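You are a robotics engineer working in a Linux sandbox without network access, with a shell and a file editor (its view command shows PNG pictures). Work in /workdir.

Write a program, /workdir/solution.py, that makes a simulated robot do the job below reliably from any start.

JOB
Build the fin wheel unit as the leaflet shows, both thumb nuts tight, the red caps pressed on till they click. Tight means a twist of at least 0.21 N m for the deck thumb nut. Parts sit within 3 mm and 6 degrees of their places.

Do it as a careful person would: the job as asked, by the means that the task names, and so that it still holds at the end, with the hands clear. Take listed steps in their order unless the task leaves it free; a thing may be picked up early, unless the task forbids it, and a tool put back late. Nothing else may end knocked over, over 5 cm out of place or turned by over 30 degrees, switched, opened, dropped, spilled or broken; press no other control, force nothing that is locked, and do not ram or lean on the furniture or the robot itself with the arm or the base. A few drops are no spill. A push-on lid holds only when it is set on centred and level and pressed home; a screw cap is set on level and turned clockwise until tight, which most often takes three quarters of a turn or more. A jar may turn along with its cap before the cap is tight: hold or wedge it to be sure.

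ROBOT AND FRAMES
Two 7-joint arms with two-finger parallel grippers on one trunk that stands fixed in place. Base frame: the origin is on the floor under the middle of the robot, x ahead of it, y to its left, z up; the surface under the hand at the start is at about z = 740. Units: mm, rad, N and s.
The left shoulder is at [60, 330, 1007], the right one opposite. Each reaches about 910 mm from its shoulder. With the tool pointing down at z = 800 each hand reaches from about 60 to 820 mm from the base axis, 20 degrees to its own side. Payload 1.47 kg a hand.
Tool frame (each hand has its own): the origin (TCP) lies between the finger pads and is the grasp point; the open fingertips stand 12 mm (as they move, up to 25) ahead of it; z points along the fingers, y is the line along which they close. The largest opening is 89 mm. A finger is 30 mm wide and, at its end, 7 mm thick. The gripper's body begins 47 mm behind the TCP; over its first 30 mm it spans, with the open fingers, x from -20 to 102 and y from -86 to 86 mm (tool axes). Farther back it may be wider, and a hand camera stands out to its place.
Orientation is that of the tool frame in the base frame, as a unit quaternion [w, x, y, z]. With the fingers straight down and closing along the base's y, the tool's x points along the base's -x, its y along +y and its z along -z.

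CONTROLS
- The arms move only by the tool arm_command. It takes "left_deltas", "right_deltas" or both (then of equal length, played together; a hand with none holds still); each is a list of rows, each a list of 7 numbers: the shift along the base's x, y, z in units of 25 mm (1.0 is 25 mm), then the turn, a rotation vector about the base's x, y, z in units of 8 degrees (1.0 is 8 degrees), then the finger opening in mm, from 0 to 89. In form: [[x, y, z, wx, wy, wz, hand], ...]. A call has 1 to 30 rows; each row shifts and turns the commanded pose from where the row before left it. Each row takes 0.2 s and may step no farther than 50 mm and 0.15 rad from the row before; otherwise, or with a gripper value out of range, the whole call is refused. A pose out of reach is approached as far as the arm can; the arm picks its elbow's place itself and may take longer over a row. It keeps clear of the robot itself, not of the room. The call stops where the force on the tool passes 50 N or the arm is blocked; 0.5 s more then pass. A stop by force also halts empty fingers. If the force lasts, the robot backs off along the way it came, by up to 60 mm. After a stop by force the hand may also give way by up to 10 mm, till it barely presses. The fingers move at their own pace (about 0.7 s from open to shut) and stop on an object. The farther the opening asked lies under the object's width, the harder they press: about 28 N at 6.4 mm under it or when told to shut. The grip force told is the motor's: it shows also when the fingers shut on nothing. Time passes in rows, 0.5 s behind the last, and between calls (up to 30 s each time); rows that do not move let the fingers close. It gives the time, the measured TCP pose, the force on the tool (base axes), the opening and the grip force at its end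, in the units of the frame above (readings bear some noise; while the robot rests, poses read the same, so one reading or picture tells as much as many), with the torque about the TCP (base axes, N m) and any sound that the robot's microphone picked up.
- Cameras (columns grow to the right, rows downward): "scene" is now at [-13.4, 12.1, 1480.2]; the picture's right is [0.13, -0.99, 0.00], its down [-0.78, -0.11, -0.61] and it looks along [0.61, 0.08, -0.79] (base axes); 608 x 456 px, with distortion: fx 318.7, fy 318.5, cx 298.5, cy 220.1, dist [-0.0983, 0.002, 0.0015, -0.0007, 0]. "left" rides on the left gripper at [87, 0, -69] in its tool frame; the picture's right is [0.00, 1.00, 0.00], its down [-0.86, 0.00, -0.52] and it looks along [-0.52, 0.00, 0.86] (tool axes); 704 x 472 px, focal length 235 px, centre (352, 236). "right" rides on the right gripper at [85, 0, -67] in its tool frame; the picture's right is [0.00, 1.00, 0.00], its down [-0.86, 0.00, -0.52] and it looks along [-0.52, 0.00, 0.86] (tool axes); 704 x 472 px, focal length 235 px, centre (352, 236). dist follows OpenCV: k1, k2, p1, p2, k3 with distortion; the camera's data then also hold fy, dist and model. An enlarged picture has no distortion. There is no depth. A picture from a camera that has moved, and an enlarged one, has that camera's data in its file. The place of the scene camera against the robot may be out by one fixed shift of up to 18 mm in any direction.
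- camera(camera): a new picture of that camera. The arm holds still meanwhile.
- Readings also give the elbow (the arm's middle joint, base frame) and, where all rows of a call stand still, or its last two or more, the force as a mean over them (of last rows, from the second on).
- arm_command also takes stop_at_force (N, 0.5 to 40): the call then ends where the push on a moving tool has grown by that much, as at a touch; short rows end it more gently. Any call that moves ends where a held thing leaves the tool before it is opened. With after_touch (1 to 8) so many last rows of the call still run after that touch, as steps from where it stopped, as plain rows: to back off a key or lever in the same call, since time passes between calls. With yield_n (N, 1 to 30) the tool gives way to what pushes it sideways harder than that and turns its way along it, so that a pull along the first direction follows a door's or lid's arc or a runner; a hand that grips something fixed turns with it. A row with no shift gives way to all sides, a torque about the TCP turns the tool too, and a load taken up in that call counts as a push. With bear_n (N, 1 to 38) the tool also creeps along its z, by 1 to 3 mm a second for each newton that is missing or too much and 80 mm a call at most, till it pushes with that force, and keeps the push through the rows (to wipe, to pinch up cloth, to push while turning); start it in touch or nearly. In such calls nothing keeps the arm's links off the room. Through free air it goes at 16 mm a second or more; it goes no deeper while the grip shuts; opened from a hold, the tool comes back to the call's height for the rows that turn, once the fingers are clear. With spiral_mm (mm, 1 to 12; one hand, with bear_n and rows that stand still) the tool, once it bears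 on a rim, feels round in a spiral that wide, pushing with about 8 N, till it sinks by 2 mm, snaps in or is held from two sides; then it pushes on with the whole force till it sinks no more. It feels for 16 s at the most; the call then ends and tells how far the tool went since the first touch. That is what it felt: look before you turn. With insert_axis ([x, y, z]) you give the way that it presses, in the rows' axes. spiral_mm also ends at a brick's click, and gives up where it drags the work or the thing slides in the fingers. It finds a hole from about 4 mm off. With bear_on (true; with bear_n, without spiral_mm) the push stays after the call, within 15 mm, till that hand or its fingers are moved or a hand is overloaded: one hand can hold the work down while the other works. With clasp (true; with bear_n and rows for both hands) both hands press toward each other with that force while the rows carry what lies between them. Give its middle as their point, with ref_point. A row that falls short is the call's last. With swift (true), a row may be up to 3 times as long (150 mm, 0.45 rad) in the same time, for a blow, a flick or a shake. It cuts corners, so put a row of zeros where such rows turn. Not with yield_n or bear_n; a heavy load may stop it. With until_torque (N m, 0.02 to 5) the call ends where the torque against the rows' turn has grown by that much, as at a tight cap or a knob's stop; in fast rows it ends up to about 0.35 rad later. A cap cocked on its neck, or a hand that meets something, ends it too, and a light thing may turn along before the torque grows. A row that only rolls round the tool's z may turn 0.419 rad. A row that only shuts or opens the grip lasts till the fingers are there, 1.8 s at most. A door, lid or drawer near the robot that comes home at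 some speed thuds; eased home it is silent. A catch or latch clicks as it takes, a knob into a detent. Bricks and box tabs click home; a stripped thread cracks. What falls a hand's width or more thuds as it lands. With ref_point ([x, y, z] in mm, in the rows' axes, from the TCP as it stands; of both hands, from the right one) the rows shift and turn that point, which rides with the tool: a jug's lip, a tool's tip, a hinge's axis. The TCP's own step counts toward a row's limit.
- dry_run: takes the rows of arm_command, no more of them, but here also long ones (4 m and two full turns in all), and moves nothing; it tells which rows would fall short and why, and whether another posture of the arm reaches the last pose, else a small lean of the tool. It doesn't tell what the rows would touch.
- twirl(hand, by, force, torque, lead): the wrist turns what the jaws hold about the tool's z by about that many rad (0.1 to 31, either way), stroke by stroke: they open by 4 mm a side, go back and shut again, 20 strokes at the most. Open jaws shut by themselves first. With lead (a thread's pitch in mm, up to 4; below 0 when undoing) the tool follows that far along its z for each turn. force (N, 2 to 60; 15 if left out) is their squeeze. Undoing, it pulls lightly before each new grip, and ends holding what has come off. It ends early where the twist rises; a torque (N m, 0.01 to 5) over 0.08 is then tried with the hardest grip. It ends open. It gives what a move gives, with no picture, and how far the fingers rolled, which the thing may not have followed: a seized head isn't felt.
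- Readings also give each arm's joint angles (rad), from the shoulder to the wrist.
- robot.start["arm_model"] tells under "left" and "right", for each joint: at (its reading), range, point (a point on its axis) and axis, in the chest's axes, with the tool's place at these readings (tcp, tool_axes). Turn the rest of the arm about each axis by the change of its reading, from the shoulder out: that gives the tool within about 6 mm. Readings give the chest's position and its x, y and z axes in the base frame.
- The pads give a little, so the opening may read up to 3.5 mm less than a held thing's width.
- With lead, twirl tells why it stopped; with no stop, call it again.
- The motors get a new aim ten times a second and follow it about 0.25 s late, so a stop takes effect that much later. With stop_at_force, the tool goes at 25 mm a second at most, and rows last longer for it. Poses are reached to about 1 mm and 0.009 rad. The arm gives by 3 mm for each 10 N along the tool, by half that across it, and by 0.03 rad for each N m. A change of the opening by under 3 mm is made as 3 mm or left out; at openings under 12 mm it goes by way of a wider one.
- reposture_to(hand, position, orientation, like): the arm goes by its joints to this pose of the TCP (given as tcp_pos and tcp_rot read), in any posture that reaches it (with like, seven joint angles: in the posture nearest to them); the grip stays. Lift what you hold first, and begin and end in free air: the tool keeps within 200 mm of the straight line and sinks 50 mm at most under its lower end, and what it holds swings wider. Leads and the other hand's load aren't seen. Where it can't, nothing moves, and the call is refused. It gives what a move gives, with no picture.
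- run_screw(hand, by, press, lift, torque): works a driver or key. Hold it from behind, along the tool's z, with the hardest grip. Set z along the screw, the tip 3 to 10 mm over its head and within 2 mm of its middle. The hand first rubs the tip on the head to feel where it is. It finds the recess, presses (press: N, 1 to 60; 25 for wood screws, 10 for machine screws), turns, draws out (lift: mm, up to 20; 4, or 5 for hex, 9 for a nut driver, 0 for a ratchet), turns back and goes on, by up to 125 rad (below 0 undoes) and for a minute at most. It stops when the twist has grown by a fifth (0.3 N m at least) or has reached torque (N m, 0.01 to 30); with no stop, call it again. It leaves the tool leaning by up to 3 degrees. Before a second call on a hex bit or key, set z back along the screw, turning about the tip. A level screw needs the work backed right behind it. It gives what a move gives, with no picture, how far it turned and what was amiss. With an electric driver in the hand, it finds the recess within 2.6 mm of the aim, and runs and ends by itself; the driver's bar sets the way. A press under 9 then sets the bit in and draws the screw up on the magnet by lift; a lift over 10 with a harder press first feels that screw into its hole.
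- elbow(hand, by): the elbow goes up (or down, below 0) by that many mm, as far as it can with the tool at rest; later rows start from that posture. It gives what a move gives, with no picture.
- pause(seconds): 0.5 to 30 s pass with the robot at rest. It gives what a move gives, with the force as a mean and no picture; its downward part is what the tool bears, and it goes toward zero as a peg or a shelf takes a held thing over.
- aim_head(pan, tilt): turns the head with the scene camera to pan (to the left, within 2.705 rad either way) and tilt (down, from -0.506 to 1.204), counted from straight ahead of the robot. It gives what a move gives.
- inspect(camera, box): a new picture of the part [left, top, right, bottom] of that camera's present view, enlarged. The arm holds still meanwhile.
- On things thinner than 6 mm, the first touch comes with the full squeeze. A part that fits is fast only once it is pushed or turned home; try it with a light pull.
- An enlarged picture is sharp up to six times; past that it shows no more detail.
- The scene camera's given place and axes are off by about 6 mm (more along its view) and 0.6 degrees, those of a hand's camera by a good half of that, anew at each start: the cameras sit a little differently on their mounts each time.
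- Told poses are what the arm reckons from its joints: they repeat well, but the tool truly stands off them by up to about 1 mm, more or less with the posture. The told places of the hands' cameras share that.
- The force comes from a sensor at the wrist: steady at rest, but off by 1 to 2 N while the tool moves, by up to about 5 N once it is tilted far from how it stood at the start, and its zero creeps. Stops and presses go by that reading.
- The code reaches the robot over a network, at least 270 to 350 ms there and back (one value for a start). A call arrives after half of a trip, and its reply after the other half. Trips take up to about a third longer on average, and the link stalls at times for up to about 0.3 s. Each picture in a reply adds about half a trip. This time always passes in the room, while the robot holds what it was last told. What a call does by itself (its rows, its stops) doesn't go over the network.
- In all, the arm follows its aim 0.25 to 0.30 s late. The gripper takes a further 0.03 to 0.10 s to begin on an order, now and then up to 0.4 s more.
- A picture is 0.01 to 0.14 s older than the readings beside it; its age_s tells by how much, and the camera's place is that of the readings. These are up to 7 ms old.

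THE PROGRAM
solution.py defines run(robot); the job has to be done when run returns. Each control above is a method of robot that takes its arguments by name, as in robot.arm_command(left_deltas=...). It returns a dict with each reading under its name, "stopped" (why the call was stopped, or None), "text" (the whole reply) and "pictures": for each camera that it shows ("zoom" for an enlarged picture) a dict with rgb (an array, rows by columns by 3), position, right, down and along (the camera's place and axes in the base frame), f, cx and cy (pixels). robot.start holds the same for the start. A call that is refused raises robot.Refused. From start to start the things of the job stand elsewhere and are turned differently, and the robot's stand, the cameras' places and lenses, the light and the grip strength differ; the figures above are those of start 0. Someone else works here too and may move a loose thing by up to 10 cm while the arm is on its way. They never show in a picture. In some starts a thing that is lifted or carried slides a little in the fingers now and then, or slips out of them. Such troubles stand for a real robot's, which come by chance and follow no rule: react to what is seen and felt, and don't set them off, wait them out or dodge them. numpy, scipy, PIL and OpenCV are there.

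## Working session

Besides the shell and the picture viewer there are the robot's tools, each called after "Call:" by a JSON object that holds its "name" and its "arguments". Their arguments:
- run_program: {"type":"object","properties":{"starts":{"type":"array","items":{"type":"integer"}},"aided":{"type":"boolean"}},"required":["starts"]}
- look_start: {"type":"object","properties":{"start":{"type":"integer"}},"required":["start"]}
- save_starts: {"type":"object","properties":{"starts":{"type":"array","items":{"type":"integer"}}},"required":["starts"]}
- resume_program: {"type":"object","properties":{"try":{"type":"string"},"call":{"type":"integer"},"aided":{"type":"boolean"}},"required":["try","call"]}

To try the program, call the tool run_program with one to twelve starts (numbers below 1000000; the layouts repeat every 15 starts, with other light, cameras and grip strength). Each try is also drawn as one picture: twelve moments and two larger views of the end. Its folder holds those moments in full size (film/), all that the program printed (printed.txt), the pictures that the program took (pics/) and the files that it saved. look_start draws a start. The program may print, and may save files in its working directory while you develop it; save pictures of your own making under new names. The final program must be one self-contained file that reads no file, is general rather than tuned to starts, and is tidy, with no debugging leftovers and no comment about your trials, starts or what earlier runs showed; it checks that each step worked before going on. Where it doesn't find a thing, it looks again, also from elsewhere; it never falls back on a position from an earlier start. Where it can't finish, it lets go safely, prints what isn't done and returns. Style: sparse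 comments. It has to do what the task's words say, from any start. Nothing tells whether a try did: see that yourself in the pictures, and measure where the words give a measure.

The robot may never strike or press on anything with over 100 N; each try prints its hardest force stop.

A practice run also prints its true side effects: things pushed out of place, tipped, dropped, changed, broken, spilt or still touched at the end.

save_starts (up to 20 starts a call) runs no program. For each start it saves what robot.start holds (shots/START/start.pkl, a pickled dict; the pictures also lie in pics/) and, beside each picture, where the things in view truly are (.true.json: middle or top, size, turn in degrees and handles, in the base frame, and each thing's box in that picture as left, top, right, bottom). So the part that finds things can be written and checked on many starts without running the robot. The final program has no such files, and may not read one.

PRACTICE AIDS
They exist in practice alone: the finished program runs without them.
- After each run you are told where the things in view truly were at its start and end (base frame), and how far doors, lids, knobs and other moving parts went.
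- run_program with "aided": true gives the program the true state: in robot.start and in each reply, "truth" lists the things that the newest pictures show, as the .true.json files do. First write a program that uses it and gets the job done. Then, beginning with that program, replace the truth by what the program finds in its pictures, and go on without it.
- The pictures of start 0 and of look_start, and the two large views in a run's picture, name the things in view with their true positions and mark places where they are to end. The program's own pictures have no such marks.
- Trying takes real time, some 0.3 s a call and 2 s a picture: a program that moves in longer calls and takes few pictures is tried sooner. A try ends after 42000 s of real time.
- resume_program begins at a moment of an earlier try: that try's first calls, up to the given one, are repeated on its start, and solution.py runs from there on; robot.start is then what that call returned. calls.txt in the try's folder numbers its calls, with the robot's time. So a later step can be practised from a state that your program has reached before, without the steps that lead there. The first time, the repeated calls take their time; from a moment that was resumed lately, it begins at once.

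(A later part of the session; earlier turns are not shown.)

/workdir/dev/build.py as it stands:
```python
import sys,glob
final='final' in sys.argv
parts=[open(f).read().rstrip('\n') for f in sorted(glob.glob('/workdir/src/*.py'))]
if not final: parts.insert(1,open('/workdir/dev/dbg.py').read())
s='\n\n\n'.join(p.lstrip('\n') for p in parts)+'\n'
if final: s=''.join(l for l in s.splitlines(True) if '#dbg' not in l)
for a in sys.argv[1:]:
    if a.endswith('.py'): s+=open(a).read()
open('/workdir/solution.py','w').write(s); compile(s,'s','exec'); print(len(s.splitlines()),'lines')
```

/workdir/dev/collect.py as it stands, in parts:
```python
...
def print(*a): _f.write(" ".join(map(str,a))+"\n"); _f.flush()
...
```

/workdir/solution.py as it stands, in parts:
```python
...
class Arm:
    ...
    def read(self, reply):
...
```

Call:
{"name": "run_program", "arguments": {"starts": [0,2,4,5], "aided": true}}

```text
start 0: the program ran to its end; ended at 294 s after 140 calls; force stops 0; side effects: none; picture: runs/051_start0/film.png
truly, at the start (base frame, mm): drive gear middle [586.0, -98.0, 763.0], turned 96.0 degrees; pulling wheel middle [780.0, -29.0, 747.0], turned 52.0 degrees; drive gear middle [625.0, -315.0, 763.0], turned 164.0 degrees; sealing wheel middle [561.0, 224.0, 747.0], turned -47.0 degrees; drive gear middle [556.0, -197.0, 763.0], turned -78.0 degrees; pulling wheel middle [505.0, -53.0, 747.0], turned 84.0 degrees; drive gear middle [723.0, -124.0, 763.0], turned -127.0 degrees; sealing wheel middle [525.0, 395.0, 747.0], turned -43.0 degrees; idler gear middle [585.0, 69.0, 751.0], turned -159.0 degrees; deck plate middle [680.0, 441.0, 751.0], turned -75.0 degrees; wheel cap middle [494.0, 193.0, 747.0], turned -60.0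 degrees; wheel cap middle [490.0, 261.0, 747.0], turned -4.0 degrees; wheel cap middle [698.0, 254.0, 747.0], turned -116.0 degrees; wheel cap middle [774.0, 269.0, 747.0], turned -161.0 degrees; deck thumb nut middle [454.0, -246.0, 755.0], turned -140.0 degrees; deck thumb nut middle [547.0, -293.0, 755.0], turned -42.0 degrees
truly, at the end (base frame, mm): drive gear middle [586.0, -98.0, 763.0], turned 96.0 degrees; pulling wheel middle [780.0, -29.0, 747.0], turned 52.0 degrees; drive gear middle [625.0, -315.0, 763.0], turned 164.0 degrees; sealing wheel middle [561.0, 224.0, 747.0], turned -47.0 degrees; drive gear middle [556.0, -197.0, 763.0], turned -78.0 degrees; pulling wheel middle [505.0, -53.0, 747.0], turned 84.0 degrees; drive gear middle [723.0, -124.0, 763.0], turned -127.0 degrees; sealing wheel middle [525.0, 395.0, 747.0], turned -43.0 degrees; idler gear middle [585.0, 69.0, 751.0], turned -159.0 degrees; deck plate middle [680.0, 441.0, 751.0], turned -75.0 degrees; wheel cap middle [493.0, 191.0, 747.0], turned -57.0 degrees; wheel cap middle [500.0, 215.0, 747.0], turned 5.0 degrees; wheel cap middle [698.0, 254.0, 747.0], turned -116.0 degrees; wheel cap middle [774.0, 269.0, 747.0], turned -161.0 degrees; deck thumb nut middle [518.0, -442.0, 755.0], turned -149.0 degrees; deck thumb nut middle [547.0, -293.0, 755.0], turned -42.0 degrees

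start 2: the program ran to its end; ended at 317 s after 152 calls; force stops 0; side effects: fin nut is still touched; picture: runs/051_start2/film.png
truly, at the start (base frame, mm): drive gear middle [837.0, -271.0, 763.0], turned 50.0 degrees; pulling wheel middle [547.0, -121.0, 747.0], turned 138.0 degrees; drive gear middle [485.0, -403.0, 763.0], turned 178.0 degrees; sealing wheel middle [489.0, 102.0, 747.0], turned -139.0 degrees; drive gear middle [726.0, 163.0, 763.0], turned -88.0 degrees; pulling wheel middle [706.0, -261.0, 747.0], turned -40.0 degrees; drive gear middle [768.0, -103.0, 763.0], turned -26.0 degrees; sealing wheel middle [560.0, -10.0, 747.0], turned 128.0 degrees; idler gear middle [660.0, -173.0, 751.0], turned 90.0 degrees; deck plate middle [610.0, 271.0, 751.0], turned -4.0 degrees; wheel cap middle [576.0, 165.0, 747.0], turned -141.0 degrees; wheel cap middle [510.0, 436.0, 747.0], turned 132.0 degrees; wheel cap middle [781.0, 306.0, 747.0], turned 95.0 degrees; wheel cap middle [757.0, 450.0, 747.0], turned -104.0 degrees; deck thumb nut middle [536.0, -194.0, 755.0], turned -55.0 degrees; deck thumb nut middle [593.0, -336.0, 755.0], turned -107.0 degrees
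truly, at the end (base frame, mm): drive gear middle [837.0, -271.0, 763.0], turned 50.0 degrees; pulling wheel middle [547.0, -121.0, 747.0], turned 138.0 degrees; drive gear middle [485.0, -403.0, 763.0], turned 178.0 degrees; sealing wheel middle [489.0, 102.0, 747.0], turned -139.0 degrees; drive gear middle [726.0, 163.0, 763.0], turned -88.0 degrees; pulling wheel middle [706.0, -261.0, 747.0], turned -40.0 degrees; drive gear middle [768.0, -103.0, 763.0], turned -26.0 degrees; sealing wheel middle [560.0, -10.0, 747.0], turned 128.0 degrees; idler gear middle [660.0, -173.0, 751.0], turned 90.0 degrees; deck plate middle [610.0, 271.0, 751.0], turned -4.0 degrees; wheel cap middle [908.0, 503.0, 747.0], turned -117.0 degrees; wheel cap middle [856.0, 166.0, 752.0], turned 98.0 degrees; wheel cap middle [781.0, 306.0, 747.0], turned 95.0 degrees; wheel cap middle [757.0, 450.0, 747.0], turned -104.0 degrees; deck thumb nut middle [401.0, -611.0, 935.0], turned -112.0 degrees; deck thumb nut middle [593.0, -336.0, 755.0], turned -107.0 degrees

start 4: the program ran to its end; ended at 302 s after 145 calls; force stops 0; side effects: none; picture: runs/051_start4/film.png
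truly, at the start (base frame, mm): drive gear middle [505.0, -283.0, 763.0], turned 180.0 degrees; pulling wheel middle [813.0, 105.0, 747.0], turned -77.0 degrees; drive gear middle [570.0, -418.0, 763.0], turned -156.0 degrees; sealing wheel middle [577.0, 147.0, 747.0], turned -82.0 degrees; drive gear middle [704.0, -125.0, 763.0], turned 30.0 degrees; pulling wheel middle [559.0, -12.0, 747.0], turned 46.0 degrees; drive gear middle [687.0, -245.0, 763.0], turned 134.0 degrees; sealing wheel middle [488.0, 241.0, 747.0], turned 95.0 degrees; idler gear middle [477.0, -4.0, 751.0], turned -85.0 degrees; deck plate middle [690.0, 340.0, 751.0], turned 7.0 degrees; wheel cap middle [693.0, 211.0, 747.0], turned -108.0 degrees; wheel cap middle [568.0, 454.0, 747.0], turned -81.0 degrees; wheel cap middle [735.0, 524.0, 747.0], turned 11.0 degrees; wheel cap middle [884.0, 426.0, 747.0], turned 143.0 degrees; deck thumb nut middle [569.0, -249.0, 755.0], turned 89.0 degrees; deck thumb nut middle [586.0, -341.0, 755.0], turned -25.0 degrees
truly, at the end (base frame, mm): drive gear middle [505.0, -283.0, 763.0], turned 180.0 degrees; pulling wheel middle [813.0, 105.0, 747.0], turned -77.0 degrees; drive gear middle [570.0, -418.0, 763.0], turned -156.0 degrees; sealing wheel middle [577.0, 147.0, 747.0], turned -82.0 degrees; drive gear middle [704.0, -125.0, 763.0], turned 30.0 degrees; pulling wheel middle [559.0, -12.0, 747.0], turned 46.0 degrees; drive gear middle [687.0, -245.0, 763.0], turned 134.0 degrees; sealing wheel middle [488.0, 241.0, 747.0], turned 95.0 degrees; idler gear middle [477.0, -4.0, 751.0], turned -85.0 degrees; deck plate middle [690.0, 340.0, 751.0], turned 7.0 degrees; wheel cap middle [799.0, 480.0, 747.0], turned -169.0 degrees;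 wheel cap middle [841.0, 220.0, 747.0], turned -84.0 degrees; wheel cap middle [735.0, 524.0, 747.0], turned 11.0 degrees; wheel cap middle [884.0, 426.0, 747.0], turned 143.0 degrees; deck thumb nut middle [579.0, -181.0, 755.0], turned 122.0 degrees; deck thumb nut middle [586.0, -341.0, 755.0], turned -25.0 degrees

start 5: the program ran to its end; ended at 413 s after 192 calls; force stops 0; side effects: none; picture: runs/051_start5/film.png
truly, at the start (base frame, mm): drive gear middle [650.0, -221.0, 763.0], turned -104.0 degrees; pulling wheel middle [473.0, 6.0, 747.0], turned -68.0 degrees; drive gear middle [634.0, -347.0, 763.0], turned 94.0 degrees; sealing wheel middle [486.0, 113.0, 747.0], turned 115.0 degrees; drive gear middle [494.0, -448.0, 763.0], turned -20.0 degrees; pulling wheel middle [570.0, -233.0, 747.0], turned 167.0 degrees; drive gear middle [581.0, -131.0, 763.0], turned 50.0 degrees; sealing wheel middle [585.0, 371.0, 747.0], turned 70.0 degrees; idler gear middle [754.0, -389.0, 751.0], turned 53.0 degrees; deck plate middle [686.0, 150.0, 751.0], turned -2.0 degrees; wheel cap middle [576.0, 284.0, 747.0], turned -9.0 degrees; wheel cap middle [478.0, 226.0, 747.0], turned -152.0 degrees; wheel cap middle [544.0, -38.0, 747.0], turned 9.0 degrees; wheel cap middle [862.0, 246.0, 747.0], turned 43.0 degrees; deck thumb nut middle [467.0, -167.0, 755.0], turned -30.0 degrees; deck thumb nut middle [809.0, -164.0, 755.0], turned 174.0 degrees
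truly, at the end (base frame, mm): drive gear middle [650.0, -221.0, 763.0], turned -104.0 degrees; pulling wheel middle [473.0, 6.0, 747.0], turned -68.0 degrees; drive gear middle [634.0, -347.0, 763.0], turned 94.0 degrees; sealing wheel middle [486.0, 113.0, 747.0], turned 115.0 degrees; drive gear middle [494.0, -448.0, 763.0], turned -20.0 degrees; pulling wheel middle [570.0, -233.0, 747.0], turned 167.0 degrees; drive gear middle [581.0, -131.0, 763.0], turned 50.0 degrees; sealing wheel middle [585.0, 371.0, 747.0], turned 70.0 degrees; idler gear middle [754.0, -389.0, 751.0], turned 53.0 degrees; deck plate middle [686.0, 150.0, 751.0], turned -2.0 degrees; wheel cap middle [576.0, 284.0, 747.0], turned -9.0 degrees; wheel cap middle [681.0, 315.0, 747.0], turned -121.0 degrees; wheel cap middle [544.0, -38.0, 747.0], turned 9.0 degrees; wheel cap middle [862.0, 246.0, 747.0], turned 43.0 degrees; deck thumb nut middle [539.0, 39.0, 755.0], turned -38.0 degrees; deck thumb nut middle [809.0, -164.0, 755.0], turned 174.0 degrees
```

```bash
cd /workdir && for s in 0 2 4 5; do echo "== $s"; grep -E "LAY|LIES|suspect|examined|SLACKS|TURNOVER|turned over|RESULT|RETRY|GAVE|STOP|SHORT|  shut" runs/051_start$s/dbg.txt | cut -c1-170 | head -44; done
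```

```text
== 0
  shut 27.6 [ 0.87 -0.58 -0.5 ] [-0.1  0.   1.2] [-0.2  0.2  0.4]
LAY thumb nut wall 882 back 14 50 0
LIES | true [-4.    1.34 -3.  ] dyaw 0.0 tilt 72 z [729.0, 775.0]
  suspect [855.46 -71.34 750.  ] 0.8
  examined [864.96 -67.34 752.87] lean 76 to -165 740.0 0.67 False | true [-0.96 -0.66 -0.87] dyaw -0.0 tilt 72 z [729.0, 775.0]
SLACKS [True, True, True]
TURNOVER right (0, 45) (-13, 45) [ 520.   -440.    752.87] 76
  shut 29.3 41.74576361750603 [ 0.04 -0.45 -0.61] [ 0.   0.1 -0.2]
  turned over [ 0.66 -0.43 -0.91] [ 0.2 -0.2  0. ] 29.3
  examined [ 521.   -439.    752.35] lean 72 to 180 740.0 0.59 False | true [-1.   -2.   -0.35] dyaw 0.0 tilt 72 z [729.0, 775.0]
SLACKS [True, True, True]
TURNOVER right (0, 45) (-13, 30) [ 520.  -440.   755.4] 3
  shut 27.6 39.91899389099467 [-0.3  -0.6  -0.19] [-0.2 -0.1 -0.1]
  turned over [-0.69 -0.49 -0.28] [-0.2  0.2  0. ] 27.6
  examined [ 518.29 -441.34  755.  ] lean 0 to 0 740.0 0.95 False | true [-0.29 -0.66  0.  ] dyaw 0.0 tilt 0 z [740.0, 770.0]
RESULT thumb nut 1 [ 518.29 -441.34  740.  ] 1.0
  shut 26.0 [-0.53 -0.06  0.7 ] [-0.1  0.   0.2] [-0.2  0.3  0.3]
GAVE UP 
GAVE UP the hand met something
== 2
  shut 27.5 [-0.33 -0.78 -0.5 ] [-0.2 -0.4  0. ] [ 0.5  0.4 -0.2]
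GAVE UP 
  shut 25.6 [ 1.01 -0.65 -0.6 ] [ 0.1 -0.2  0.3] [ 0.4  0.4 -0.6]
LAY wheel cap wall 866 back 14 60 -15
LIES | true [ 4.   -5.21  6.  ] dyaw -0.0 tilt 37 z [739.0, 767.0]
  suspect [860.54 166.21 750.  ] 0.99
  examined [856.04 165.21 752.7 ] lean 39 to -175 740.7 0.93 False | true [-0.04 -0.21  0.3 ] dyaw 0.0 tilt 37 z [739.0, 767.0]
SLACKS [False, False, False]
RETRY the wheel cap is not yet upright
  suspect [860.54 166.21 750.  ] 0.99
  examined [855.54 165.21 752.7 ] lean 39 to 180 740.7 0.92 False | true [ 0.46 -0.21  0.3 ] dyaw -0.0 tilt 37 z [739.0, 767.0]
SLACKS [False, False, True]
TURNOVER left (0, 45) (13, 0) [620.   460.   747.28] 6
RETRY the hand met something
  suspect [860.54 168.21 750.  ] 0.99
  examined [856.59 166.24 751.33] lean 34 to 177 740.0 0.85 True | true [-0.59 -0.24  0.67] dyaw -0.0 tilt 31 z [738.0, 767.0]
SLACKS [False, False, False]
RESULT wheel cap 1 [860.46 166.05 745.5 ] 2.0
  shut 26.0 [0.43 0.14 0.  ] [ 0.  -0.6  0.3] [ 0.7  0.6 -0.5]
LAY wheel cap wall 916 back 14 60 0
LIES | true [6. 3. 0.] dyaw 0.0 tilt 0 z [740.0, 754.0]
  suspect [904.54 502.21 750.  ] 0.98
  examined [907.27 501.46 747.  ] lean 0 to 0 742.0 0.94 False | true [0.73 1.54 0.  ] dyaw 0.0 tilt 0 z [740.0, 754.0]
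RESULT wheel cap 1 [907.27 501.46 740.  ] 1.0
== 4
  shut 27.9 [ 0.35 -0.08 -0.6 ] [ 0.8 -0.1  0.2] [0.  0.4 0.2]
LAY thumb nut wall 882 back 14 60 15
LIES | true [-4.    4.15 -3.  ] dyaw -0.0 tilt 72 z [731.0, 773.0]
  suspect [ 855.3  -117.15  750.  ] 0.79
  examined [ 865.3  -115.15  752.48] lean 73 to -154 740.0 0.73 False | true [-1.3   0.15 -0.48] dyaw 0.0 tilt 72 z [731.0, 773.0]
SLACKS [False, True, True]
TURNOVER right (26, 60) (16, 15) [ 580.   -180.    755.28] 2
  shut 27.6 39.94353984814371 [-0.07  0.23 -0.13] [-0.2  0.5 -0.5]
  turned over [ 0.13  0.61 -0.28] [1.1 0.  0.1] 27.6
  examined [ 579.06 -179.54  755.  ] lean 0 to 0 740.0 0.99 False | true [-0.06 -1.46  0.  ] dyaw -0.0 tilt 0 z [740.0, 770.0]
RESULT thumb nut 1 [ 579.06 -179.54  740.  ] 1.0
  shut 26.0 [ 0.16 -0.08 -0.4 ] [-0.1  0.2 -0.1] [-0.4  0.5  0.1]
LAY wheel cap wall 862 back 14 60 0
LIES | true [-7.   -0.85  0.  ] dyaw -0.0 tilt 0 z [740.0, 754.0]
  suspect [835.3  220.85 750.  ] 0.99
  examined [841.15 221.49 747.  ] lean 0 to 0 742.0 0.85 False | true [-0.15 -1.49  0.  ] dyaw -0.0 tilt 0 z [740.0, 754.0]
RESULT wheel cap 1 [841.15 221.49 740.  ] 1.0
  shut 25.7 [-0.21  0.04  0.6 ] [ 0.1  0.2 -0.1] [ 0.7  1.  -0.7]
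LAY wheel cap wall 916 back 14 60 0
  STOP stopped in row 17 (left hand): the held thing left the tool; the commanded pose is now the measured one [649.9 470.3 879.9]
GAVE UP the left arm was stopped: stopped in row 17 (left hand): the held thing left the tool; the commanded pose is now the measured one
== 5
  shut 27.9 [ 1.08  0.79 -0.4 ] [-0.4  0.1  0.2] [ 0.5  0.2 -0.1]
LAY thumb nut wall 896 back 14 60 0
LIES | true [-1.   -4.96 -3.  ] dyaw -0.0 tilt 72 z [731.0, 773.0]
  suspect [ 869.53 -226.04  750.  ] 0.81
  examined [ 882.53 -226.04  752.3 ] lean 72 to -174 740.0 0.66 False | true [-1.53  1.04 -0.3 ] dyaw -0.0 tilt 72 z [731.0, 773.0]
SLACKS [True, True, True]
TURNOVER right (6, 60) (38, 15) [540.    40.   755.38] 3
  shut 27.6 39.7885440006258 [ 0.36 -0.26 -0.67] [-0.1 -0.2  0.4]
  turned over [ 0.28  0.39 -2.48] [ 0.5 -0.2  0.3] 27.6
  examined [539.96  39.06 755.  ] lean 0 to 0 740.0 0.98 False | true [-0.96 -0.06  0.  ] dyaw 0.0 tilt 0 z [740.0, 770.0]
RESULT thumb nut 1 [539.96  39.06 740.  ] 1.0
  shut 26.0 [-0.04 -0.21 -0.1 ] [-0.1  0.   0.3] [ 0.6  0.3 -0.4]
LAY wheel cap wall 868 back 14 60 0
LIES | true [0.   3.04 7.  ] dyaw 0.0 tilt 62 z [735.0, 773.0]
  suspect [857.53 123.96 750.  ] 0.99
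  examined [855.03 122.96 753.49] lean 55 to 158 740.0 0.93 False | true [-1.03  0.04  0.51] dyaw -0.0 tilt 62 z [735.0, 773.0]
SLACKS [False, True, True]
TURNOVER left (-37, 60) (-56, 60) [ 520.   -340.    753.49] 55
  shut 27.6 39.53058766082455 [-0.21  0.21 -0.55] [-1.3  0.5  1.1]
  turned over [-0.63 -0.78 -0.65] [-0.6  0.4  1.6] 27.6
  examined [ 529.94 -351.42  747.  ] lean 0 to 0 742.0 0.9 False | true [-0.94 -0.58  0.  ] dyaw 0.0 tilt 0 z [740.0, 754.0]
RESULT wheel cap 1 [ 529.94 -351.42  740.  ] 1.0
  shut 26.0 [ 0.07 -0.5  -0.8 ] [ 0.  -0.2  0.1] [-0.1  0.3  0. ]
LAY wheel cap wall 918 back 68 50 -15
  SHORT right hand out of reach, approached as far as the arm can: row 25 (row 25: the arm is stretched; short by 18.0 mm and 0.0 rad) [577.6 370.9 880.8]
  SHORT right hand out of reach, approached as far as the arm can: row 10 (row 10: the arm is stretched; short by 41.0 mm and 0.0 rad) [658.  313.7 882.1]
  SHORT right hand out of reach, approached as far as the arm can: row 18 (row 18: the arm is stretched; short by 42.0 mm and 0.0 rad) [656.5 300.8 771.7]
LIES | true [-169. -185.    0.] dyaw 0.0 tilt 0 z [740.0, 754.0]
  suspect [679.53 315.96 750.  ] 0.99
  examined [681.25 314.21 747.  ] lean 0 to 0 742.0 0.93 False | true [-0.25  0.79  0.  ] dyaw 0.0 tilt 0 z [740.0, 754.0]
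RESULT wheel cap 1 [681.25 314.21 740.  ] 1.0
```

```bash
cd /workdir && python3 dev/build.py final && echo "dbg/truth: $(grep -c -i -E 'dbg|truth' solution.py)  long lines: $(awk 'length>120' solution.py | wc -l)  open(): $(grep -c 'open(' solution.py)"; python3 - <<'E'
import ast,re,collections
s=open('solution.py').read(); t=ast.parse(s)
names=[n.name for n in ast.walk(t) if isinstance(n,(ast.FunctionDef,ast.ClassDef))]+[x.id for n in t.body if isinstance(n,ast.Assign) for g in n.targets for x in ast.walk(g) if isinstance(x,ast.Name)]
c=collections.Counter(re.findall(r'\w+',s)); print('unused:',[n for n in names if c[n]<2 and n!='run'])
E
diff solution.py final_050.py | grep '^<'; cp solution.py final_052.py; cp -r src src_052
```

```text
1747 lines
dbg/truth: 0  long lines: 0  open(): 0
unused: []
<         gap = np.inf
<         for a, b, radius, _, top in self.shape.solids:
<             gap = np.minimum(gap, np.maximum(np.hypot(x - a, y - b) - radius, z - top))
<             gap = np.minimum(gap, np.max([abs(x) - length / 2, abs(y) - width / 2, z - thickness], axis=0))
<         return gap
<         """The pixels of the cells at that height, and for each view which cells are taken from it."""
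<             taken, pixels, shares = np.zeros(points.shape[:2], bool), np.zeros(self.xy.shape, np.float32), []
<                 pixels[seen] = view.project(points[seen])
<                 shares.append(seen)
<             self.levels[height] = pixels, shares
<         return sum(seen.astype(np.float32) for seen in self.level(height)[1])
<         pixels, shares = self.level(height)
<         return sum(sample(masks[name].astype(np.float32), pixels) * seen for masks, seen in zip(self.masks, shares))
< WALL_SLACKS = (0, 6, 12)     # how much nearer the hand may feel its way to a wall where nothing else works
<     def __init__(self, things, table, outside, base, slack):
<         no_wall = table.grown(~outside | (table.xy[..., 0] <= base.pos[0] + 90), slack)
<         self.wall_gap = cv2.distanceTransform(no_wall.astype(np.uint8), cv2.DIST_L2, 5) * table.CELL
<     def traces(self, views, shape, known, margin=4):
<         beyond = self.table.grown(self.outside, margin)
<             traces = self.traces(views, shape, known, 20 if k else 4)
<             support = np.max([trace.support(cells) for trace in traces], axis=0)
<     def room(self, without=None, slack=0):
<         return Room(things, self.table, self.outside, self.base, slack)
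<         for slack, part in product(WALL_SLACKS, parts):
<             room = self.room(part, slack)
<         self.loose = [p for p in self.loose if p.shape is not place.shape]
<     def turnover_for(self, part):
<         spots = self.room().free_spots(part, 110)
<         plans = (plan_turnover(self.room(None, s), self.arms, part, spots, self.failed_grips) for s in WALL_SLACKS)
<         return next(filter(None, plans), None)
< 
<             lean = lean_of(part.axes)
<             plan = not level and self.turnover_for(part)
```

Call:
{"name": "run_program", "arguments": {"starts": [1047,1048,1049,1050,1051,1052,1053,1054,1055,1056]}}

```text
start 1047: the program ran to its end; ended at 1515 s after 539 calls; force stops 0; side effects: none; picture: runs/052_start1047/film.png
truly, at the start (base frame, mm): drive gear middle [799.0, -324.0, 763.0], turned 65.0 degrees; pulling wheel middle [794.0, -1.0, 747.0], turned 23.0 degrees; drive gear middle [537.0, -473.0, 763.0], turned -56.0 degrees; sealing wheel middle [575.0, -148.0, 747.0], turned -88.0 degrees; drive gear middle [653.0, -263.0, 763.0], turned 170.0 degrees; pulling wheel middle [685.0, -341.0, 747.0], turned 89.0 degrees; drive gear middle [497.0, -227.0, 763.0], turned 16.0 degrees; sealing wheel middle [484.0, -100.0, 747.0], turned 157.0 degrees; idler gear middle [747.0, -416.0, 751.0], turned -93.0 degrees; deck plate middle [644.0, 145.0, 751.0], turned 0.0 degrees; wheel cap middle [652.0, 55.0, 747.0], turned 90.0 degrees; wheel cap middle [559.0, 29.0, 747.0], turned -123.0 degrees; wheel cap middle [557.0, 265.0, 747.0], turned 59.0 degrees; wheel cap middle [776.0, 320.0, 747.0], turned -36.0 degrees; deck thumb nut middle [458.0, -522.0, 755.0], turned 59.0 degrees; deck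 thumb nut middle [487.0, -391.0, 755.0], turned 143.0 degrees
truly, at the end (base frame, mm): drive gear middle [650.0, -145.0, 783.0], turned 114.0 degrees; pulling wheel middle [650.0, -55.0, 799.0], turned 23.0 degrees; drive gear middle [700.0, -145.0, 783.0], turned 21.0 degrees; sealing wheel middle [650.0, -145.0, 799.0], turned -65.0 degrees; drive gear middle [650.0, -55.0, 783.0], turned 83.0 degrees; pulling wheel middle [700.0, -55.0, 799.0], turned 114.0 degrees; drive gear middle [700.0, -55.0, 783.0], turned 54.0 degrees; sealing wheel middle [700.0, -145.0, 799.0], turned 141.0 degrees; idler gear middle [700.0, -100.0, 771.0], turned -35.0 degrees; deck plate middle [675.0, -100.0, 796.0], turned 90.0 degrees; wheel cap middle [650.0, -145.0, 813.0], turned 14.0 degrees; wheel cap middle [700.0, -55.0, 813.0], turned -134.0 degrees; wheel cap middle [700.0, -145.0, 813.0], turned 23.0 degrees; wheel cap middle [650.0, -55.0, 813.0], turned -68.0 degrees; deck thumb nut middle [675.0, -210.0, 805.0], turned 85.0 degrees; deck thumb nut middle [675.0, 10.0, 805.0], turned 172.0 degrees
The nut took a twist of 0.31 N m.
The nut took a twist of 0.31 N m.
The fin wheel unit is built.

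start 1048: the program ran to its end; ended at 1747 s after 693 calls; force stops 0; side effects: none; picture: runs/052_start1048/film.png
truly, at the start (base frame, mm): drive gear middle [491.0, -313.0, 763.0], turned -67.0 degrees; pulling wheel middle [642.0, -170.0, 747.0], turned -37.0 degrees; drive gear middle [704.0, -274.0, 763.0], turned 2.0 degrees; sealing wheel middle [474.0, 157.0, 747.0], turned 17.0 degrees; drive gear middle [509.0, -183.0, 763.0], turned -92.0 degrees; pulling wheel middle [462.0, -102.0, 747.0], turned 91.0 degrees; drive gear middle [737.0, -170.0, 763.0], turned -162.0 degrees; sealing wheel middle [538.0, -27.0, 747.0], turned -17.0 degrees; idler gear middle [728.0, -439.0, 751.0], turned 98.0 degrees; deck plate middle [663.0, 245.0, 751.0], turned 7.0 degrees; wheel cap middle [547.0, 49.0, 747.0], turned 92.0 degrees; wheel cap middle [609.0, 354.0, 747.0], turned 160.0 degrees; wheel cap middle [839.0, 47.0, 747.0], turned -106.0 degrees; wheel cap middle [480.0, 368.0, 747.0], turned 120.0 degrees; deck thumb nut middle [558.0, -102.0, 755.0], turned -143.0 degrees; deck thumb nut middle [852.0, -272.0, 755.0], turned 104.0 degrees
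truly, at the end (base frame, mm): drive gear middle [700.0, -45.0, 783.0], turned -40.0 degrees; pulling wheel middle [650.0, 45.0, 799.0], turned 8.0 degrees; drive gear middle [650.0, 45.0, 783.0], turned 8.0 degrees; sealing wheel middle [650.0, -45.0, 799.0], turned 16.0 degrees; drive gear middle [700.0, 45.0, 783.0], turned -73.0 degrees; pulling wheel middle [700.0, 45.0, 799.0], turned 107.0 degrees; drive gear middle [650.0, -45.0, 783.0], turned -165.0 degrees; sealing wheel middle [700.0, -45.0, 799.0], turned -41.0 degrees; idler gear middle [700.0, 0.0, 771.0], turned 150.0 degrees; deck plate middle [675.0, -1.0, 796.0], turned -90.0 degrees; wheel cap middle [700.0, 45.0, 813.0], turned 88.0 degrees; wheel cap middle [650.0, 45.0, 813.0], turned 132.0 degrees; wheel cap middle [650.0, -45.0, 813.0], turned -98.0 degrees; wheel cap middle [700.0, -45.0, 813.0], turned 84.0 degrees; deck thumb nut middle [675.0, 110.0, 805.0], turned -129.0 degrees; deck thumb nut middle [675.0, -110.0, 805.0], turned 119.0 degrees
Looking again: the drive gear is not where it was seen
The nut took a twist of 0.22 N m.
Looking again: no thumb nut is in sight
The nut took a twist of 0.29 N m.
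Looking again: the pulling wheel is not where it was seen
Looking again: the pulling wheel is not where it was seen
Looking again: the pulling wheel is not where it was seen
The fin wheel unit is built.

start 1049: the program ran to its end; ended at 1553 s after 590 calls; force stops 0; side effects: none; picture: runs/052_start1049/film.png
truly, at the start (base frame, mm): drive gear middle [494.0, -39.0, 763.0], turned 13.0 degrees; pulling wheel middle [468.0, -150.0, 747.0], turned 79.0 degrees; drive gear middle [503.0, -277.0, 763.0], turned 39.0 degrees; sealing wheel middle [498.0, 53.0, 747.0], turned 150.0 degrees; drive gear middle [606.0, -325.0, 763.0], turned -32.0 degrees; pulling wheel middle [569.0, -143.0, 747.0], turned -67.0 degrees; drive gear middle [555.0, -412.0, 763.0], turned -11.0 degrees; sealing wheel middle [585.0, 7.0, 747.0], turned 126.0 degrees; idler gear middle [754.0, -252.0, 751.0], turned -171.0 degrees; deck plate middle [683.0, 150.0, 751.0], turned 3.0 degrees; wheel cap middle [553.0, 308.0, 747.0], turned 126.0 degrees; wheel cap middle [739.0, 251.0, 747.0], turned 126.0 degrees; wheel cap middle [651.0, 345.0, 747.0], turned -126.0 degrees; wheel cap middle [466.0, 193.0, 747.0], turned 160.0 degrees; deck thumb nut middle [773.0, -91.0, 755.0], turned 63.0 degrees; deck thumb nut middle [773.0, -384.0, 755.0], turned -110.0 degrees
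truly, at the end (base frame, mm): drive gear middle [700.0, -55.0, 783.0], turned 47.0 degrees; pulling wheel middle [700.0, -55.0, 799.0], turned 107.0 degrees; drive gear middle [700.0, -145.0, 783.0], turned 98.0 degrees; sealing wheel middle [700.0, -145.0, 799.0], turned 99.0 degrees; drive gear middle [650.0, -145.0, 783.0], turned -33.0 degrees; pulling wheel middle [650.0, -55.0, 799.0], turned -61.0 degrees; drive gear middle [650.0, -55.0, 783.0], turned -1.0 degrees; sealing wheel middle [650.0, -145.0, 799.0], turned 148.0 degrees; idler gear middle [700.0, -100.0, 771.0], turned -90.0 degrees; deck plate middle [674.0, -100.0, 796.0], turned 90.0 degrees; wheel cap middle [700.0, -145.0, 813.0], turned 91.0 degrees; wheel cap middle [650.0, -145.0, 813.0], turned 94.0 degrees; wheel cap middle [650.0, -55.0, 813.0], turned -159.0 degrees; wheel cap middle [700.0, -55.0, 813.0], turned 131.0 degrees; deck thumb nut middle [675.0, -210.0, 805.0], turned 64.0 degrees; deck thumb nut middle [675.0, 10.0, 805.0], turned -108.0 degrees
The nut took a twist of 0.27 N m.
The nut took a twist of 0.24 N m.
The fin wheel unit is built.

start 1050: the program ran to its end; ended at 1449 s after 559 calls; force stops 0; side effects: none; picture: runs/052_start1050/film.png
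truly, at the start (base frame, mm): drive gear middle [586.0, -98.0, 763.0], turned 96.0 degrees; pulling wheel middle [780.0, -29.0, 747.0], turned 52.0 degrees; drive gear middle [625.0, -315.0, 763.0], turned 164.0 degrees; sealing wheel middle [561.0, 224.0, 747.0], turned -47.0 degrees; drive gear middle [556.0, -197.0, 763.0], turned -78.0 degrees; pulling wheel middle [505.0, -53.0, 747.0], turned 84.0 degrees; drive gear middle [723.0, -124.0, 763.0], turned -127.0 degrees; sealing wheel middle [525.0, 395.0, 747.0], turned -43.0 degrees; idler gear middle [585.0, 69.0, 751.0], turned -159.0 degrees; deck plate middle [680.0, 441.0, 751.0], turned -75.0 degrees; wheel cap middle [494.0, 193.0, 747.0], turned -60.0 degrees; wheel cap middle [490.0, 261.0, 747.0], turned -4.0 degrees; wheel cap middle [698.0, 254.0, 747.0], turned -116.0 degrees; wheel cap middle [774.0, 269.0, 747.0], turned -161.0 degrees; deck thumb nut middle [454.0, -246.0, 755.0], turned -140.0 degrees; deck thumb nut middle [547.0, -293.0, 755.0], turned -42.0 degrees
truly, at the end (base frame, mm): drive gear middle [700.0, 145.0, 783.0], turned 77.0 degrees; pulling wheel middle [651.0, 145.0, 799.0], turned 81.0 degrees; drive gear middle [650.0, 145.0, 783.0], turned -159.0 degrees; sealing wheel middle [650.0, 55.0, 799.0], turned -16.0 degrees; drive gear middle [700.0, 54.0, 783.0], turned -89.0 degrees; pulling wheel middle [700.0, 145.0, 799.0], turned 137.0 degrees; drive gear middle [650.0, 55.0, 783.0], turned -136.0 degrees; sealing wheel middle [700.0, 55.0, 799.0], turned -89.0 degrees; idler gear middle [700.0, 100.0, 771.0], turned 165.0 degrees; deck plate middle [676.0, 100.0, 796.0], turned -90.0 degrees; wheel cap middle [700.0, 145.0, 813.0], turned -61.0 degrees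; wheel cap middle [700.0, 55.0, 813.0], turned -23.0 degrees; wheel cap middle [650.0, 55.0, 813.0], turned 118.0 degrees; wheel cap middle [650.0, 145.0, 813.0], turned -171.0 degrees; deck thumb nut middle [675.0, -10.0, 805.0], turned -124.0 degrees; deck thumb nut middle [675.0, 210.0, 805.0], turned 8.0 degrees
Looking again: the thumb nut slipped out
The nut took a twist of 0.31 N m.
The nut took a twist of 0.31 N m.
The fin wheel unit is built.

start 1051: the program ran to its end; ended at 1463 s after 558 calls; force stops 0; side effects: none; picture: runs/052_start1051/film.png
truly, at the start (base frame, mm): drive gear middle [608.0, -272.0, 763.0], turned 79.0 degrees; pulling wheel middle [700.0, -296.0, 747.0], turned -100.0 degrees; drive gear middle [497.0, -512.0, 763.0], turned 165.0 degrees; sealing wheel middle [502.0, 239.0, 747.0], turned 84.0 degrees; drive gear middle [767.0, -36.0, 763.0], turned 118.0 degrees; pulling wheel middle [554.0, -179.0, 747.0], turned -34.0 degrees; drive gear middle [819.0, -349.0, 763.0], turned 32.0 degrees; sealing wheel middle [481.0, 21.0, 747.0], turned 4.0 degrees; idler gear middle [472.0, -269.0, 751.0], turned 99.0 degrees; deck plate middle [665.0, 139.0, 751.0], turned -1.0 degrees; wheel cap middle [520.0, 361.0, 747.0], turned -63.0 degrees; wheel cap middle [602.0, 312.0, 747.0], turned 138.0 degrees; wheel cap middle [716.0, 373.0, 747.0], turned 81.0 degrees; wheel cap middle [835.0, 220.0, 747.0], turned -106.0 degrees; deck thumb nut middle [755.0, -167.0, 755.0], turned -24.0 degrees; deck thumb nut middle [631.0, -410.0, 755.0], turned -132.0 degrees
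truly, at the end (base frame, mm): drive gear middle [700.0, -145.0, 783.0], turned 73.0 degrees; pulling wheel middle [650.0, -55.0, 799.0], turned -63.0 degrees; sealing wheel middle [650.0, -145.0, 799.0], turned 77.0 degrees; drive gear middle [650.0, -145.0, 783.0], turned 136.0 degrees; pulling wheel middle [700.0, -55.0, 799.0], turned -61.0 degrees; drive gear middle [650.0, -55.0, 783.0], turned 58.0 degrees; sealing wheel middle [700.0, -145.0, 799.0], turned -47.0 degrees; idler gear middle [700.0, -100.0, 771.0], turned 143.0 degrees; deck plate middle [675.0, -100.0, 796.0], turned 90.0 degrees; wheel cap middle [700.0, -55.0, 813.0], turned -99.0 degrees; wheel cap middle [700.0, -145.0, 813.0], turned 101.0 degrees; wheel cap middle [650.0, -55.0, 813.0], turned -8.0 degrees; wheel cap middle [650.0, -145.0, 813.0], turned -138.0 degrees; deck thumb nut middle [675.0, -210.0, 805.0], turned -33.0 degrees; deck thumb nut middle [675.0, 10.0, 805.0], turned -104.0 degrees
Looking again: the drive gear slipped out
The nut took a twist of 0.30 N m.
The nut took a twist of 0.31 N m.
Looking again: the wheel cap slipped out
The fin wheel unit is built.

start 1052: the program ran to its end; ended at 1718 s after 577 calls; force stops 0; side effects: none; picture: runs/052_start1052/film.png
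truly, at the start (base frame, mm): drive gear middle [837.0, -271.0, 763.0], turned 50.0 degrees; pulling wheel middle [547.0, -121.0, 747.0], turned 138.0 degrees; drive gear middle [485.0, -403.0, 763.0], turned 178.0 degrees; sealing wheel middle [489.0, 102.0, 747.0], turned -139.0 degrees; drive gear middle [726.0, 163.0, 763.0], turned -88.0 degrees; pulling wheel middle [706.0, -261.0, 747.0], turned -40.0 degrees; drive gear middle [768.0, -103.0, 763.0], turned -26.0 degrees; sealing wheel middle [560.0, -10.0, 747.0], turned 128.0 degrees; idler gear middle [660.0, -173.0, 751.0], turned 90.0 degrees; deck plate middle [610.0, 271.0, 751.0], turned -4.0 degrees; wheel cap middle [576.0, 165.0, 747.0], turned -141.0 degrees; wheel cap middle [510.0, 436.0, 747.0], turned 132.0 degrees; wheel cap middle [781.0, 306.0, 747.0], turned 95.0 degrees; wheel cap middle [757.0, 450.0, 747.0], turned -104.0 degrees; deck thumb nut middle [536.0, -194.0, 755.0], turned -55.0 degrees; deck thumb nut middle [593.0, -336.0, 755.0], turned -107.0 degrees
truly, at the end (base frame, mm): pulling wheel middle [700.0, 45.0, 799.0], turned 127.0 degrees; drive gear middle [700.0, 45.0, 783.0], turned -113.0 degrees; sealing wheel middle [700.0, -45.0, 799.0], turned -174.0 degrees; drive gear middle [650.0, 45.0, 783.0], turned -3.0 degrees; pulling wheel middle [650.0, 45.0, 799.0], turned -63.0 degrees; drive gear middle [650.0, -45.0, 783.0], turned -4.0 degrees; sealing wheel middle [650.0, -45.0, 799.0], turned 116.0 degrees; idler gear middle [700.0, 0.0, 771.0], turned 109.0 degrees; deck plate middle [675.0, -1.0, 796.0], turned -90.0 degrees; wheel cap middle [700.0, 45.0, 813.0], turned -150.0 degrees; wheel cap middle [700.0, -45.0, 813.0], turned 87.0 degrees; wheel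 cap middle [650.0, -45.0, 813.0], turned 32.0 degrees; wheel cap middle [650.0, 45.0, 813.0], turned -136.0 degrees; deck thumb nut middle [675.0, 110.0, 805.0], turned -35.0 degrees; deck thumb nut middle [675.0, -110.0, 805.0], turned -98.0 degrees
Looking again: the drive gear slipped out
The nut took a twist of 0.24 N m.
The nut took a twist of 0.26 N m.
The fin wheel unit is built.

start 1053: the program ran to its end; ended at 1428 s after 508 calls; force stops 0; side effects: none; picture: runs/052_start1053/film.png
truly, at the start (base frame, mm): drive gear middle [725.0, -360.0, 763.0], turned 95.0 degrees; pulling wheel middle [528.0, 46.0, 747.0], turned -25.0 degrees; drive gear middle [619.0, -130.0, 763.0], turned 160.0 degrees; sealing wheel middle [507.0, 150.0, 747.0], turned -91.0 degrees; drive gear middle [699.0, -129.0, 763.0], turned -90.0 degrees; pulling wheel middle [535.0, -133.0, 747.0], turned -163.0 degrees; drive gear middle [724.0, -259.0, 763.0], turned -169.0 degrees; sealing wheel middle [776.0, -20.0, 747.0], turned 120.0 degrees; idler gear middle [465.0, -333.0, 751.0], turned -7.0 degrees; deck plate middle [635.0, 332.0, 751.0], turned -7.0 degrees; wheel cap middle [561.0, 541.0, 747.0], turned -117.0 degrees; wheel cap middle [877.0, 456.0, 747.0], turned 83.0 degrees; wheel cap middle [462.0, 292.0, 747.0], turned 8.0 degrees; wheel cap middle [694.0, 443.0, 747.0], turned -153.0 degrees; deck thumb nut middle [597.0, 7.0, 755.0], turned 49.0 degrees; deck thumb nut middle [493.0, -210.0, 755.0], turned -151.0 degrees
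truly, at the end (base frame, mm): drive gear middle [650.0, 144.0, 783.0], turned 135.0 degrees; pulling wheel middle [700.0, 145.0, 799.0], turned 1.0 degrees; drive gear middle [700.0, 145.0, 783.0], turned -179.0 degrees; sealing wheel middle [700.0, 54.0, 799.0], turned -101.0 degrees; drive gear middle [650.0, 55.0, 783.0], turned -99.0 degrees; pulling wheel middle [650.0, 144.0, 799.0], turned -165.0 degrees; drive gear middle [700.0, 54.0, 783.0], turned -162.0 degrees; sealing wheel middle [650.0, 55.0, 799.0], turned 142.0 degrees; idler gear middle [700.0, 100.0, 771.0], turned 55.0 degrees; deck plate middle [676.0, 100.0, 796.0], turned -90.0 degrees; wheel cap middle [700.0, 55.0, 813.0], turned -165.0 degrees; wheel cap middle [650.0, 55.0, 813.0], turned 59.0 degrees; wheel cap middle [700.0, 145.0, 813.0], turned -4.0 degrees; wheel cap middle [650.0, 145.0, 813.0], turned 179.0 degrees; deck thumb nut middle [675.0, -10.0, 805.0], turned 6.0 degrees; deck thumb nut middle [675.0, 210.0, 805.0], turned -119.0 degrees
The nut took a twist of 0.29 N m.
The nut took a twist of 0.31 N m.
The fin wheel unit is built.

start 1054: the program ran to its end; ended at 1380 s after 520 calls; force stops 0; side effects: none; picture: runs/052_start1054/film.png
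truly, at the start (base frame, mm): drive gear middle [505.0, -284.0, 763.0], turned 180.0 degrees; pulling wheel middle [813.0, 105.0, 747.0], turned -77.0 degrees; drive gear middle [570.0, -418.0, 763.0], turned -156.0 degrees; sealing wheel middle [577.0, 147.0, 747.0], turned -82.0 degrees; drive gear middle [704.0, -125.0, 763.0], turned 30.0 degrees; pulling wheel middle [559.0, -13.0, 747.0], turned 46.0 degrees; drive gear middle [687.0, -245.0, 763.0], turned 134.0 degrees; sealing wheel middle [488.0, 241.0, 747.0], turned 95.0 degrees; idler gear middle [477.0, -4.0, 751.0], turned -85.0 degrees; deck plate middle [690.0, 339.0, 751.0], turned 7.0 degrees; wheel cap middle [694.0, 210.0, 747.0], turned -108.0 degrees; wheel cap middle [569.0, 454.0, 747.0], turned -81.0 degrees; wheel cap middle [735.0, 524.0, 747.0], turned 11.0 degrees; wheel cap middle [884.0, 426.0, 747.0], turned 143.0 degrees; deck thumb nut middle [569.0, -249.0, 755.0], turned 89.0 degrees; deck thumb nut middle [585.0, -341.0, 755.0], turned -25.0 degrees
truly, at the end (base frame, mm): drive gear middle [700.0, 95.0, 783.0], turned -145.0 degrees; pulling wheel middle [650.0, 95.0, 799.0], turned -57.0 degrees; drive gear middle [650.0, 95.0, 783.0], turned -116.0 degrees; sealing wheel middle [650.0, 5.0, 799.0], turned -50.0 degrees; drive gear middle [650.0, 5.0, 783.0], turned 9.0 degrees; pulling wheel middle [700.0, 95.0, 799.0], turned 95.0 degrees; drive gear middle [700.0, 5.0, 783.0], turned 144.0 degrees; sealing wheel middle [700.0, 5.0, 799.0], turned 85.0 degrees; idler gear middle [700.0, 50.0, 771.0], turned -102.0 degrees; deck plate middle [676.0, 50.0, 796.0], turned -90.0 degrees; wheel cap middle [650.0, 95.0, 813.0], turned 144.0 degrees; wheel cap middle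 [700.0, 95.0, 813.0], turned -113.0 degrees; wheel cap middle [700.0, 5.0, 813.0], turned -33.0 degrees; wheel cap middle [650.0, 5.0, 813.0], turned 107.0 degrees; deck thumb nut middle [675.0, -60.0, 805.0], turned 97.0 degrees; deck thumb nut middle [675.0, 160.0, 805.0], turned 25.0 degrees
Looking again: the thumb nut is not where it was seen
The nut took a twist of 0.32 N m.
The nut took a twist of 0.31 N m.
The fin wheel unit is built.

start 1055: the program ran to its end; ended at 1662 s after 662 calls; force stops 0; side effects: none; picture: runs/052_start1055/film.png
truly, at the start (base frame, mm): drive gear middle [650.0, -221.0, 763.0], turned -104.0 degrees; pulling wheel middle [473.0, 6.0, 747.0], turned -68.0 degrees; drive gear middle [634.0, -347.0, 763.0], turned 94.0 degrees; sealing wheel middle [486.0, 113.0, 747.0], turned 115.0 degrees; drive gear middle [494.0, -448.0, 763.0], turned -20.0 degrees; pulling wheel middle [570.0, -233.0, 747.0], turned 167.0 degrees; drive gear middle [581.0, -131.0, 763.0], turned 50.0 degrees; sealing wheel middle [585.0, 371.0, 747.0], turned 70.0 degrees; idler gear middle [754.0, -389.0, 751.0], turned 53.0 degrees; deck plate middle [686.0, 150.0, 751.0], turned -2.0 degrees; wheel cap middle [576.0, 284.0, 747.0], turned -9.0 degrees; wheel cap middle [478.0, 226.0, 747.0], turned -152.0 degrees; wheel cap middle [544.0, -38.0, 747.0], turned 9.0 degrees; wheel cap middle [862.0, 246.0, 747.0], turned 43.0 degrees; deck thumb nut middle [467.0, -167.0, 755.0], turned -30.0 degrees; deck thumb nut middle [809.0, -164.0, 755.0], turned 174.0 degrees
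truly, at the end (base frame, mm): drive gear middle [650.0, -95.0, 783.0], turned -110.0 degrees; pulling wheel middle [700.0, -5.0, 799.0], turned -70.0 degrees; drive gear middle [700.0, -95.0, 783.0], turned 155.0 degrees; sealing wheel middle [700.0, -95.0, 799.0], turned 35.0 degrees; drive gear middle [700.0, -5.0, 783.0], turned 50.0 degrees; pulling wheel middle [650.0, -5.0, 799.0], turned 170.0 degrees; drive gear middle [650.0, -5.0, 783.0], turned 50.0 degrees; sealing wheel middle [650.0, -95.0, 799.0], turned 71.0 degrees; idler gear middle [700.0, -50.0, 771.0], turned 109.0 degrees; deck plate middle [676.0, -50.0, 796.0], turned -90.0 degrees; wheel cap middle [650.0, -5.0, 813.0], turned -33.0 degrees; wheel cap middle [700.0, -5.0, 813.0], turned -163.0 degrees; wheel cap middle [700.0, -95.0, 813.0], turned -13.0 degrees; wheel cap middle [650.0, -95.0, 813.0], turned 11.0 degrees; deck thumb nut middle [675.0, 60.0, 805.0], turned -65.0 degrees; deck thumb nut middle [675.0, -160.0, 805.0], turned 167.0 degrees
Looking again: the thumb nut slipped out
Looking again: the right arm falls short
The nut took a twist of 0.26 N m.
The nut took a twist of 0.31 N m.
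Looking again: the pulling wheel is not where it was seen
The fin wheel unit is built.

start 1056: the program ran to its end; ended at 1536 s after 596 calls; force stops 0; side effects: none; picture: runs/052_start1056/film.png
truly, at the start (base frame, mm): drive gear middle [582.0, 58.0, 763.0], turned -11.0 degrees; pulling wheel middle [558.0, -296.0, 747.0], turned -155.0 degrees; drive gear middle [439.0, -255.0, 763.0], turned -92.0 degrees; sealing wheel middle [498.0, 137.0, 747.0], turned -31.0 degrees; drive gear middle [785.0, -295.0, 763.0], turned -82.0 degrees; pulling wheel middle [444.0, 41.0, 747.0], turned 150.0 degrees; drive gear middle [672.0, -238.0, 763.0], turned -100.0 degrees; sealing wheel middle [797.0, 17.0, 747.0], turned -111.0 degrees; idler gear middle [609.0, -435.0, 751.0], turned -32.0 degrees; deck plate middle [662.0, 268.0, 751.0], turned 4.0 degrees; wheel cap middle [792.0, 408.0, 747.0], turned -9.0 degrees; wheel cap middle [581.0, 145.0, 747.0], turned -4.0 degrees; wheel cap middle [675.0, 422.0, 747.0], turned 129.0 degrees; wheel cap middle [844.0, 309.0, 747.0], turned 84.0 degrees; deck thumb nut middle [594.0, -113.0, 755.0], turned -68.0 degrees; deck thumb nut middle [468.0, -338.0, 755.0], turned -26.0 degrees
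truly, at the end (base frame, mm): drive gear middle [650.0, 45.0, 783.0], turned -11.0 degrees; pulling wheel middle [650.0, 45.0, 799.0], turned 169.0 degrees; drive gear middle [700.0, 45.0, 783.0], turned -51.0 degrees; sealing wheel middle [700.0, -45.0, 799.0], turned -85.0 degrees; drive gear middle [650.0, -45.0, 783.0], turned -66.0 degrees; pulling wheel middle [700.0, 45.0, 799.0], turned 129.0 degrees; drive gear middle [700.0, -45.0, 783.0], turned -86.0 degrees; sealing wheel middle [650.0, -45.0, 799.0], turned -66.0 degrees; idler gear middle [700.0, 0.0, 771.0], turned 28.0 degrees; deck plate middle [675.0, 0.0, 796.0], turned -90.0 degrees; wheel cap middle [650.0, 45.0, 813.0], turned -40.0 degrees; wheel cap middle [700.0, 45.0, 813.0], turned -6.0 degrees; wheel cap middle [700.0, -45.0, 813.0], turned 89.0 degrees; wheel cap middle [650.0, -45.0, 813.0], turned 52.0 degrees; deck thumb nut middle [675.0, -110.0, 805.0], turned -130.0 degrees; deck thumb nut middle [675.0, 110.0, 805.0], turned 15.0 degrees
The nut took a twist of 0.31 N m.
Looking again: the thumb nut is not where it was seen
The nut took a twist of 0.31 N m.
The fin wheel unit is built.
```

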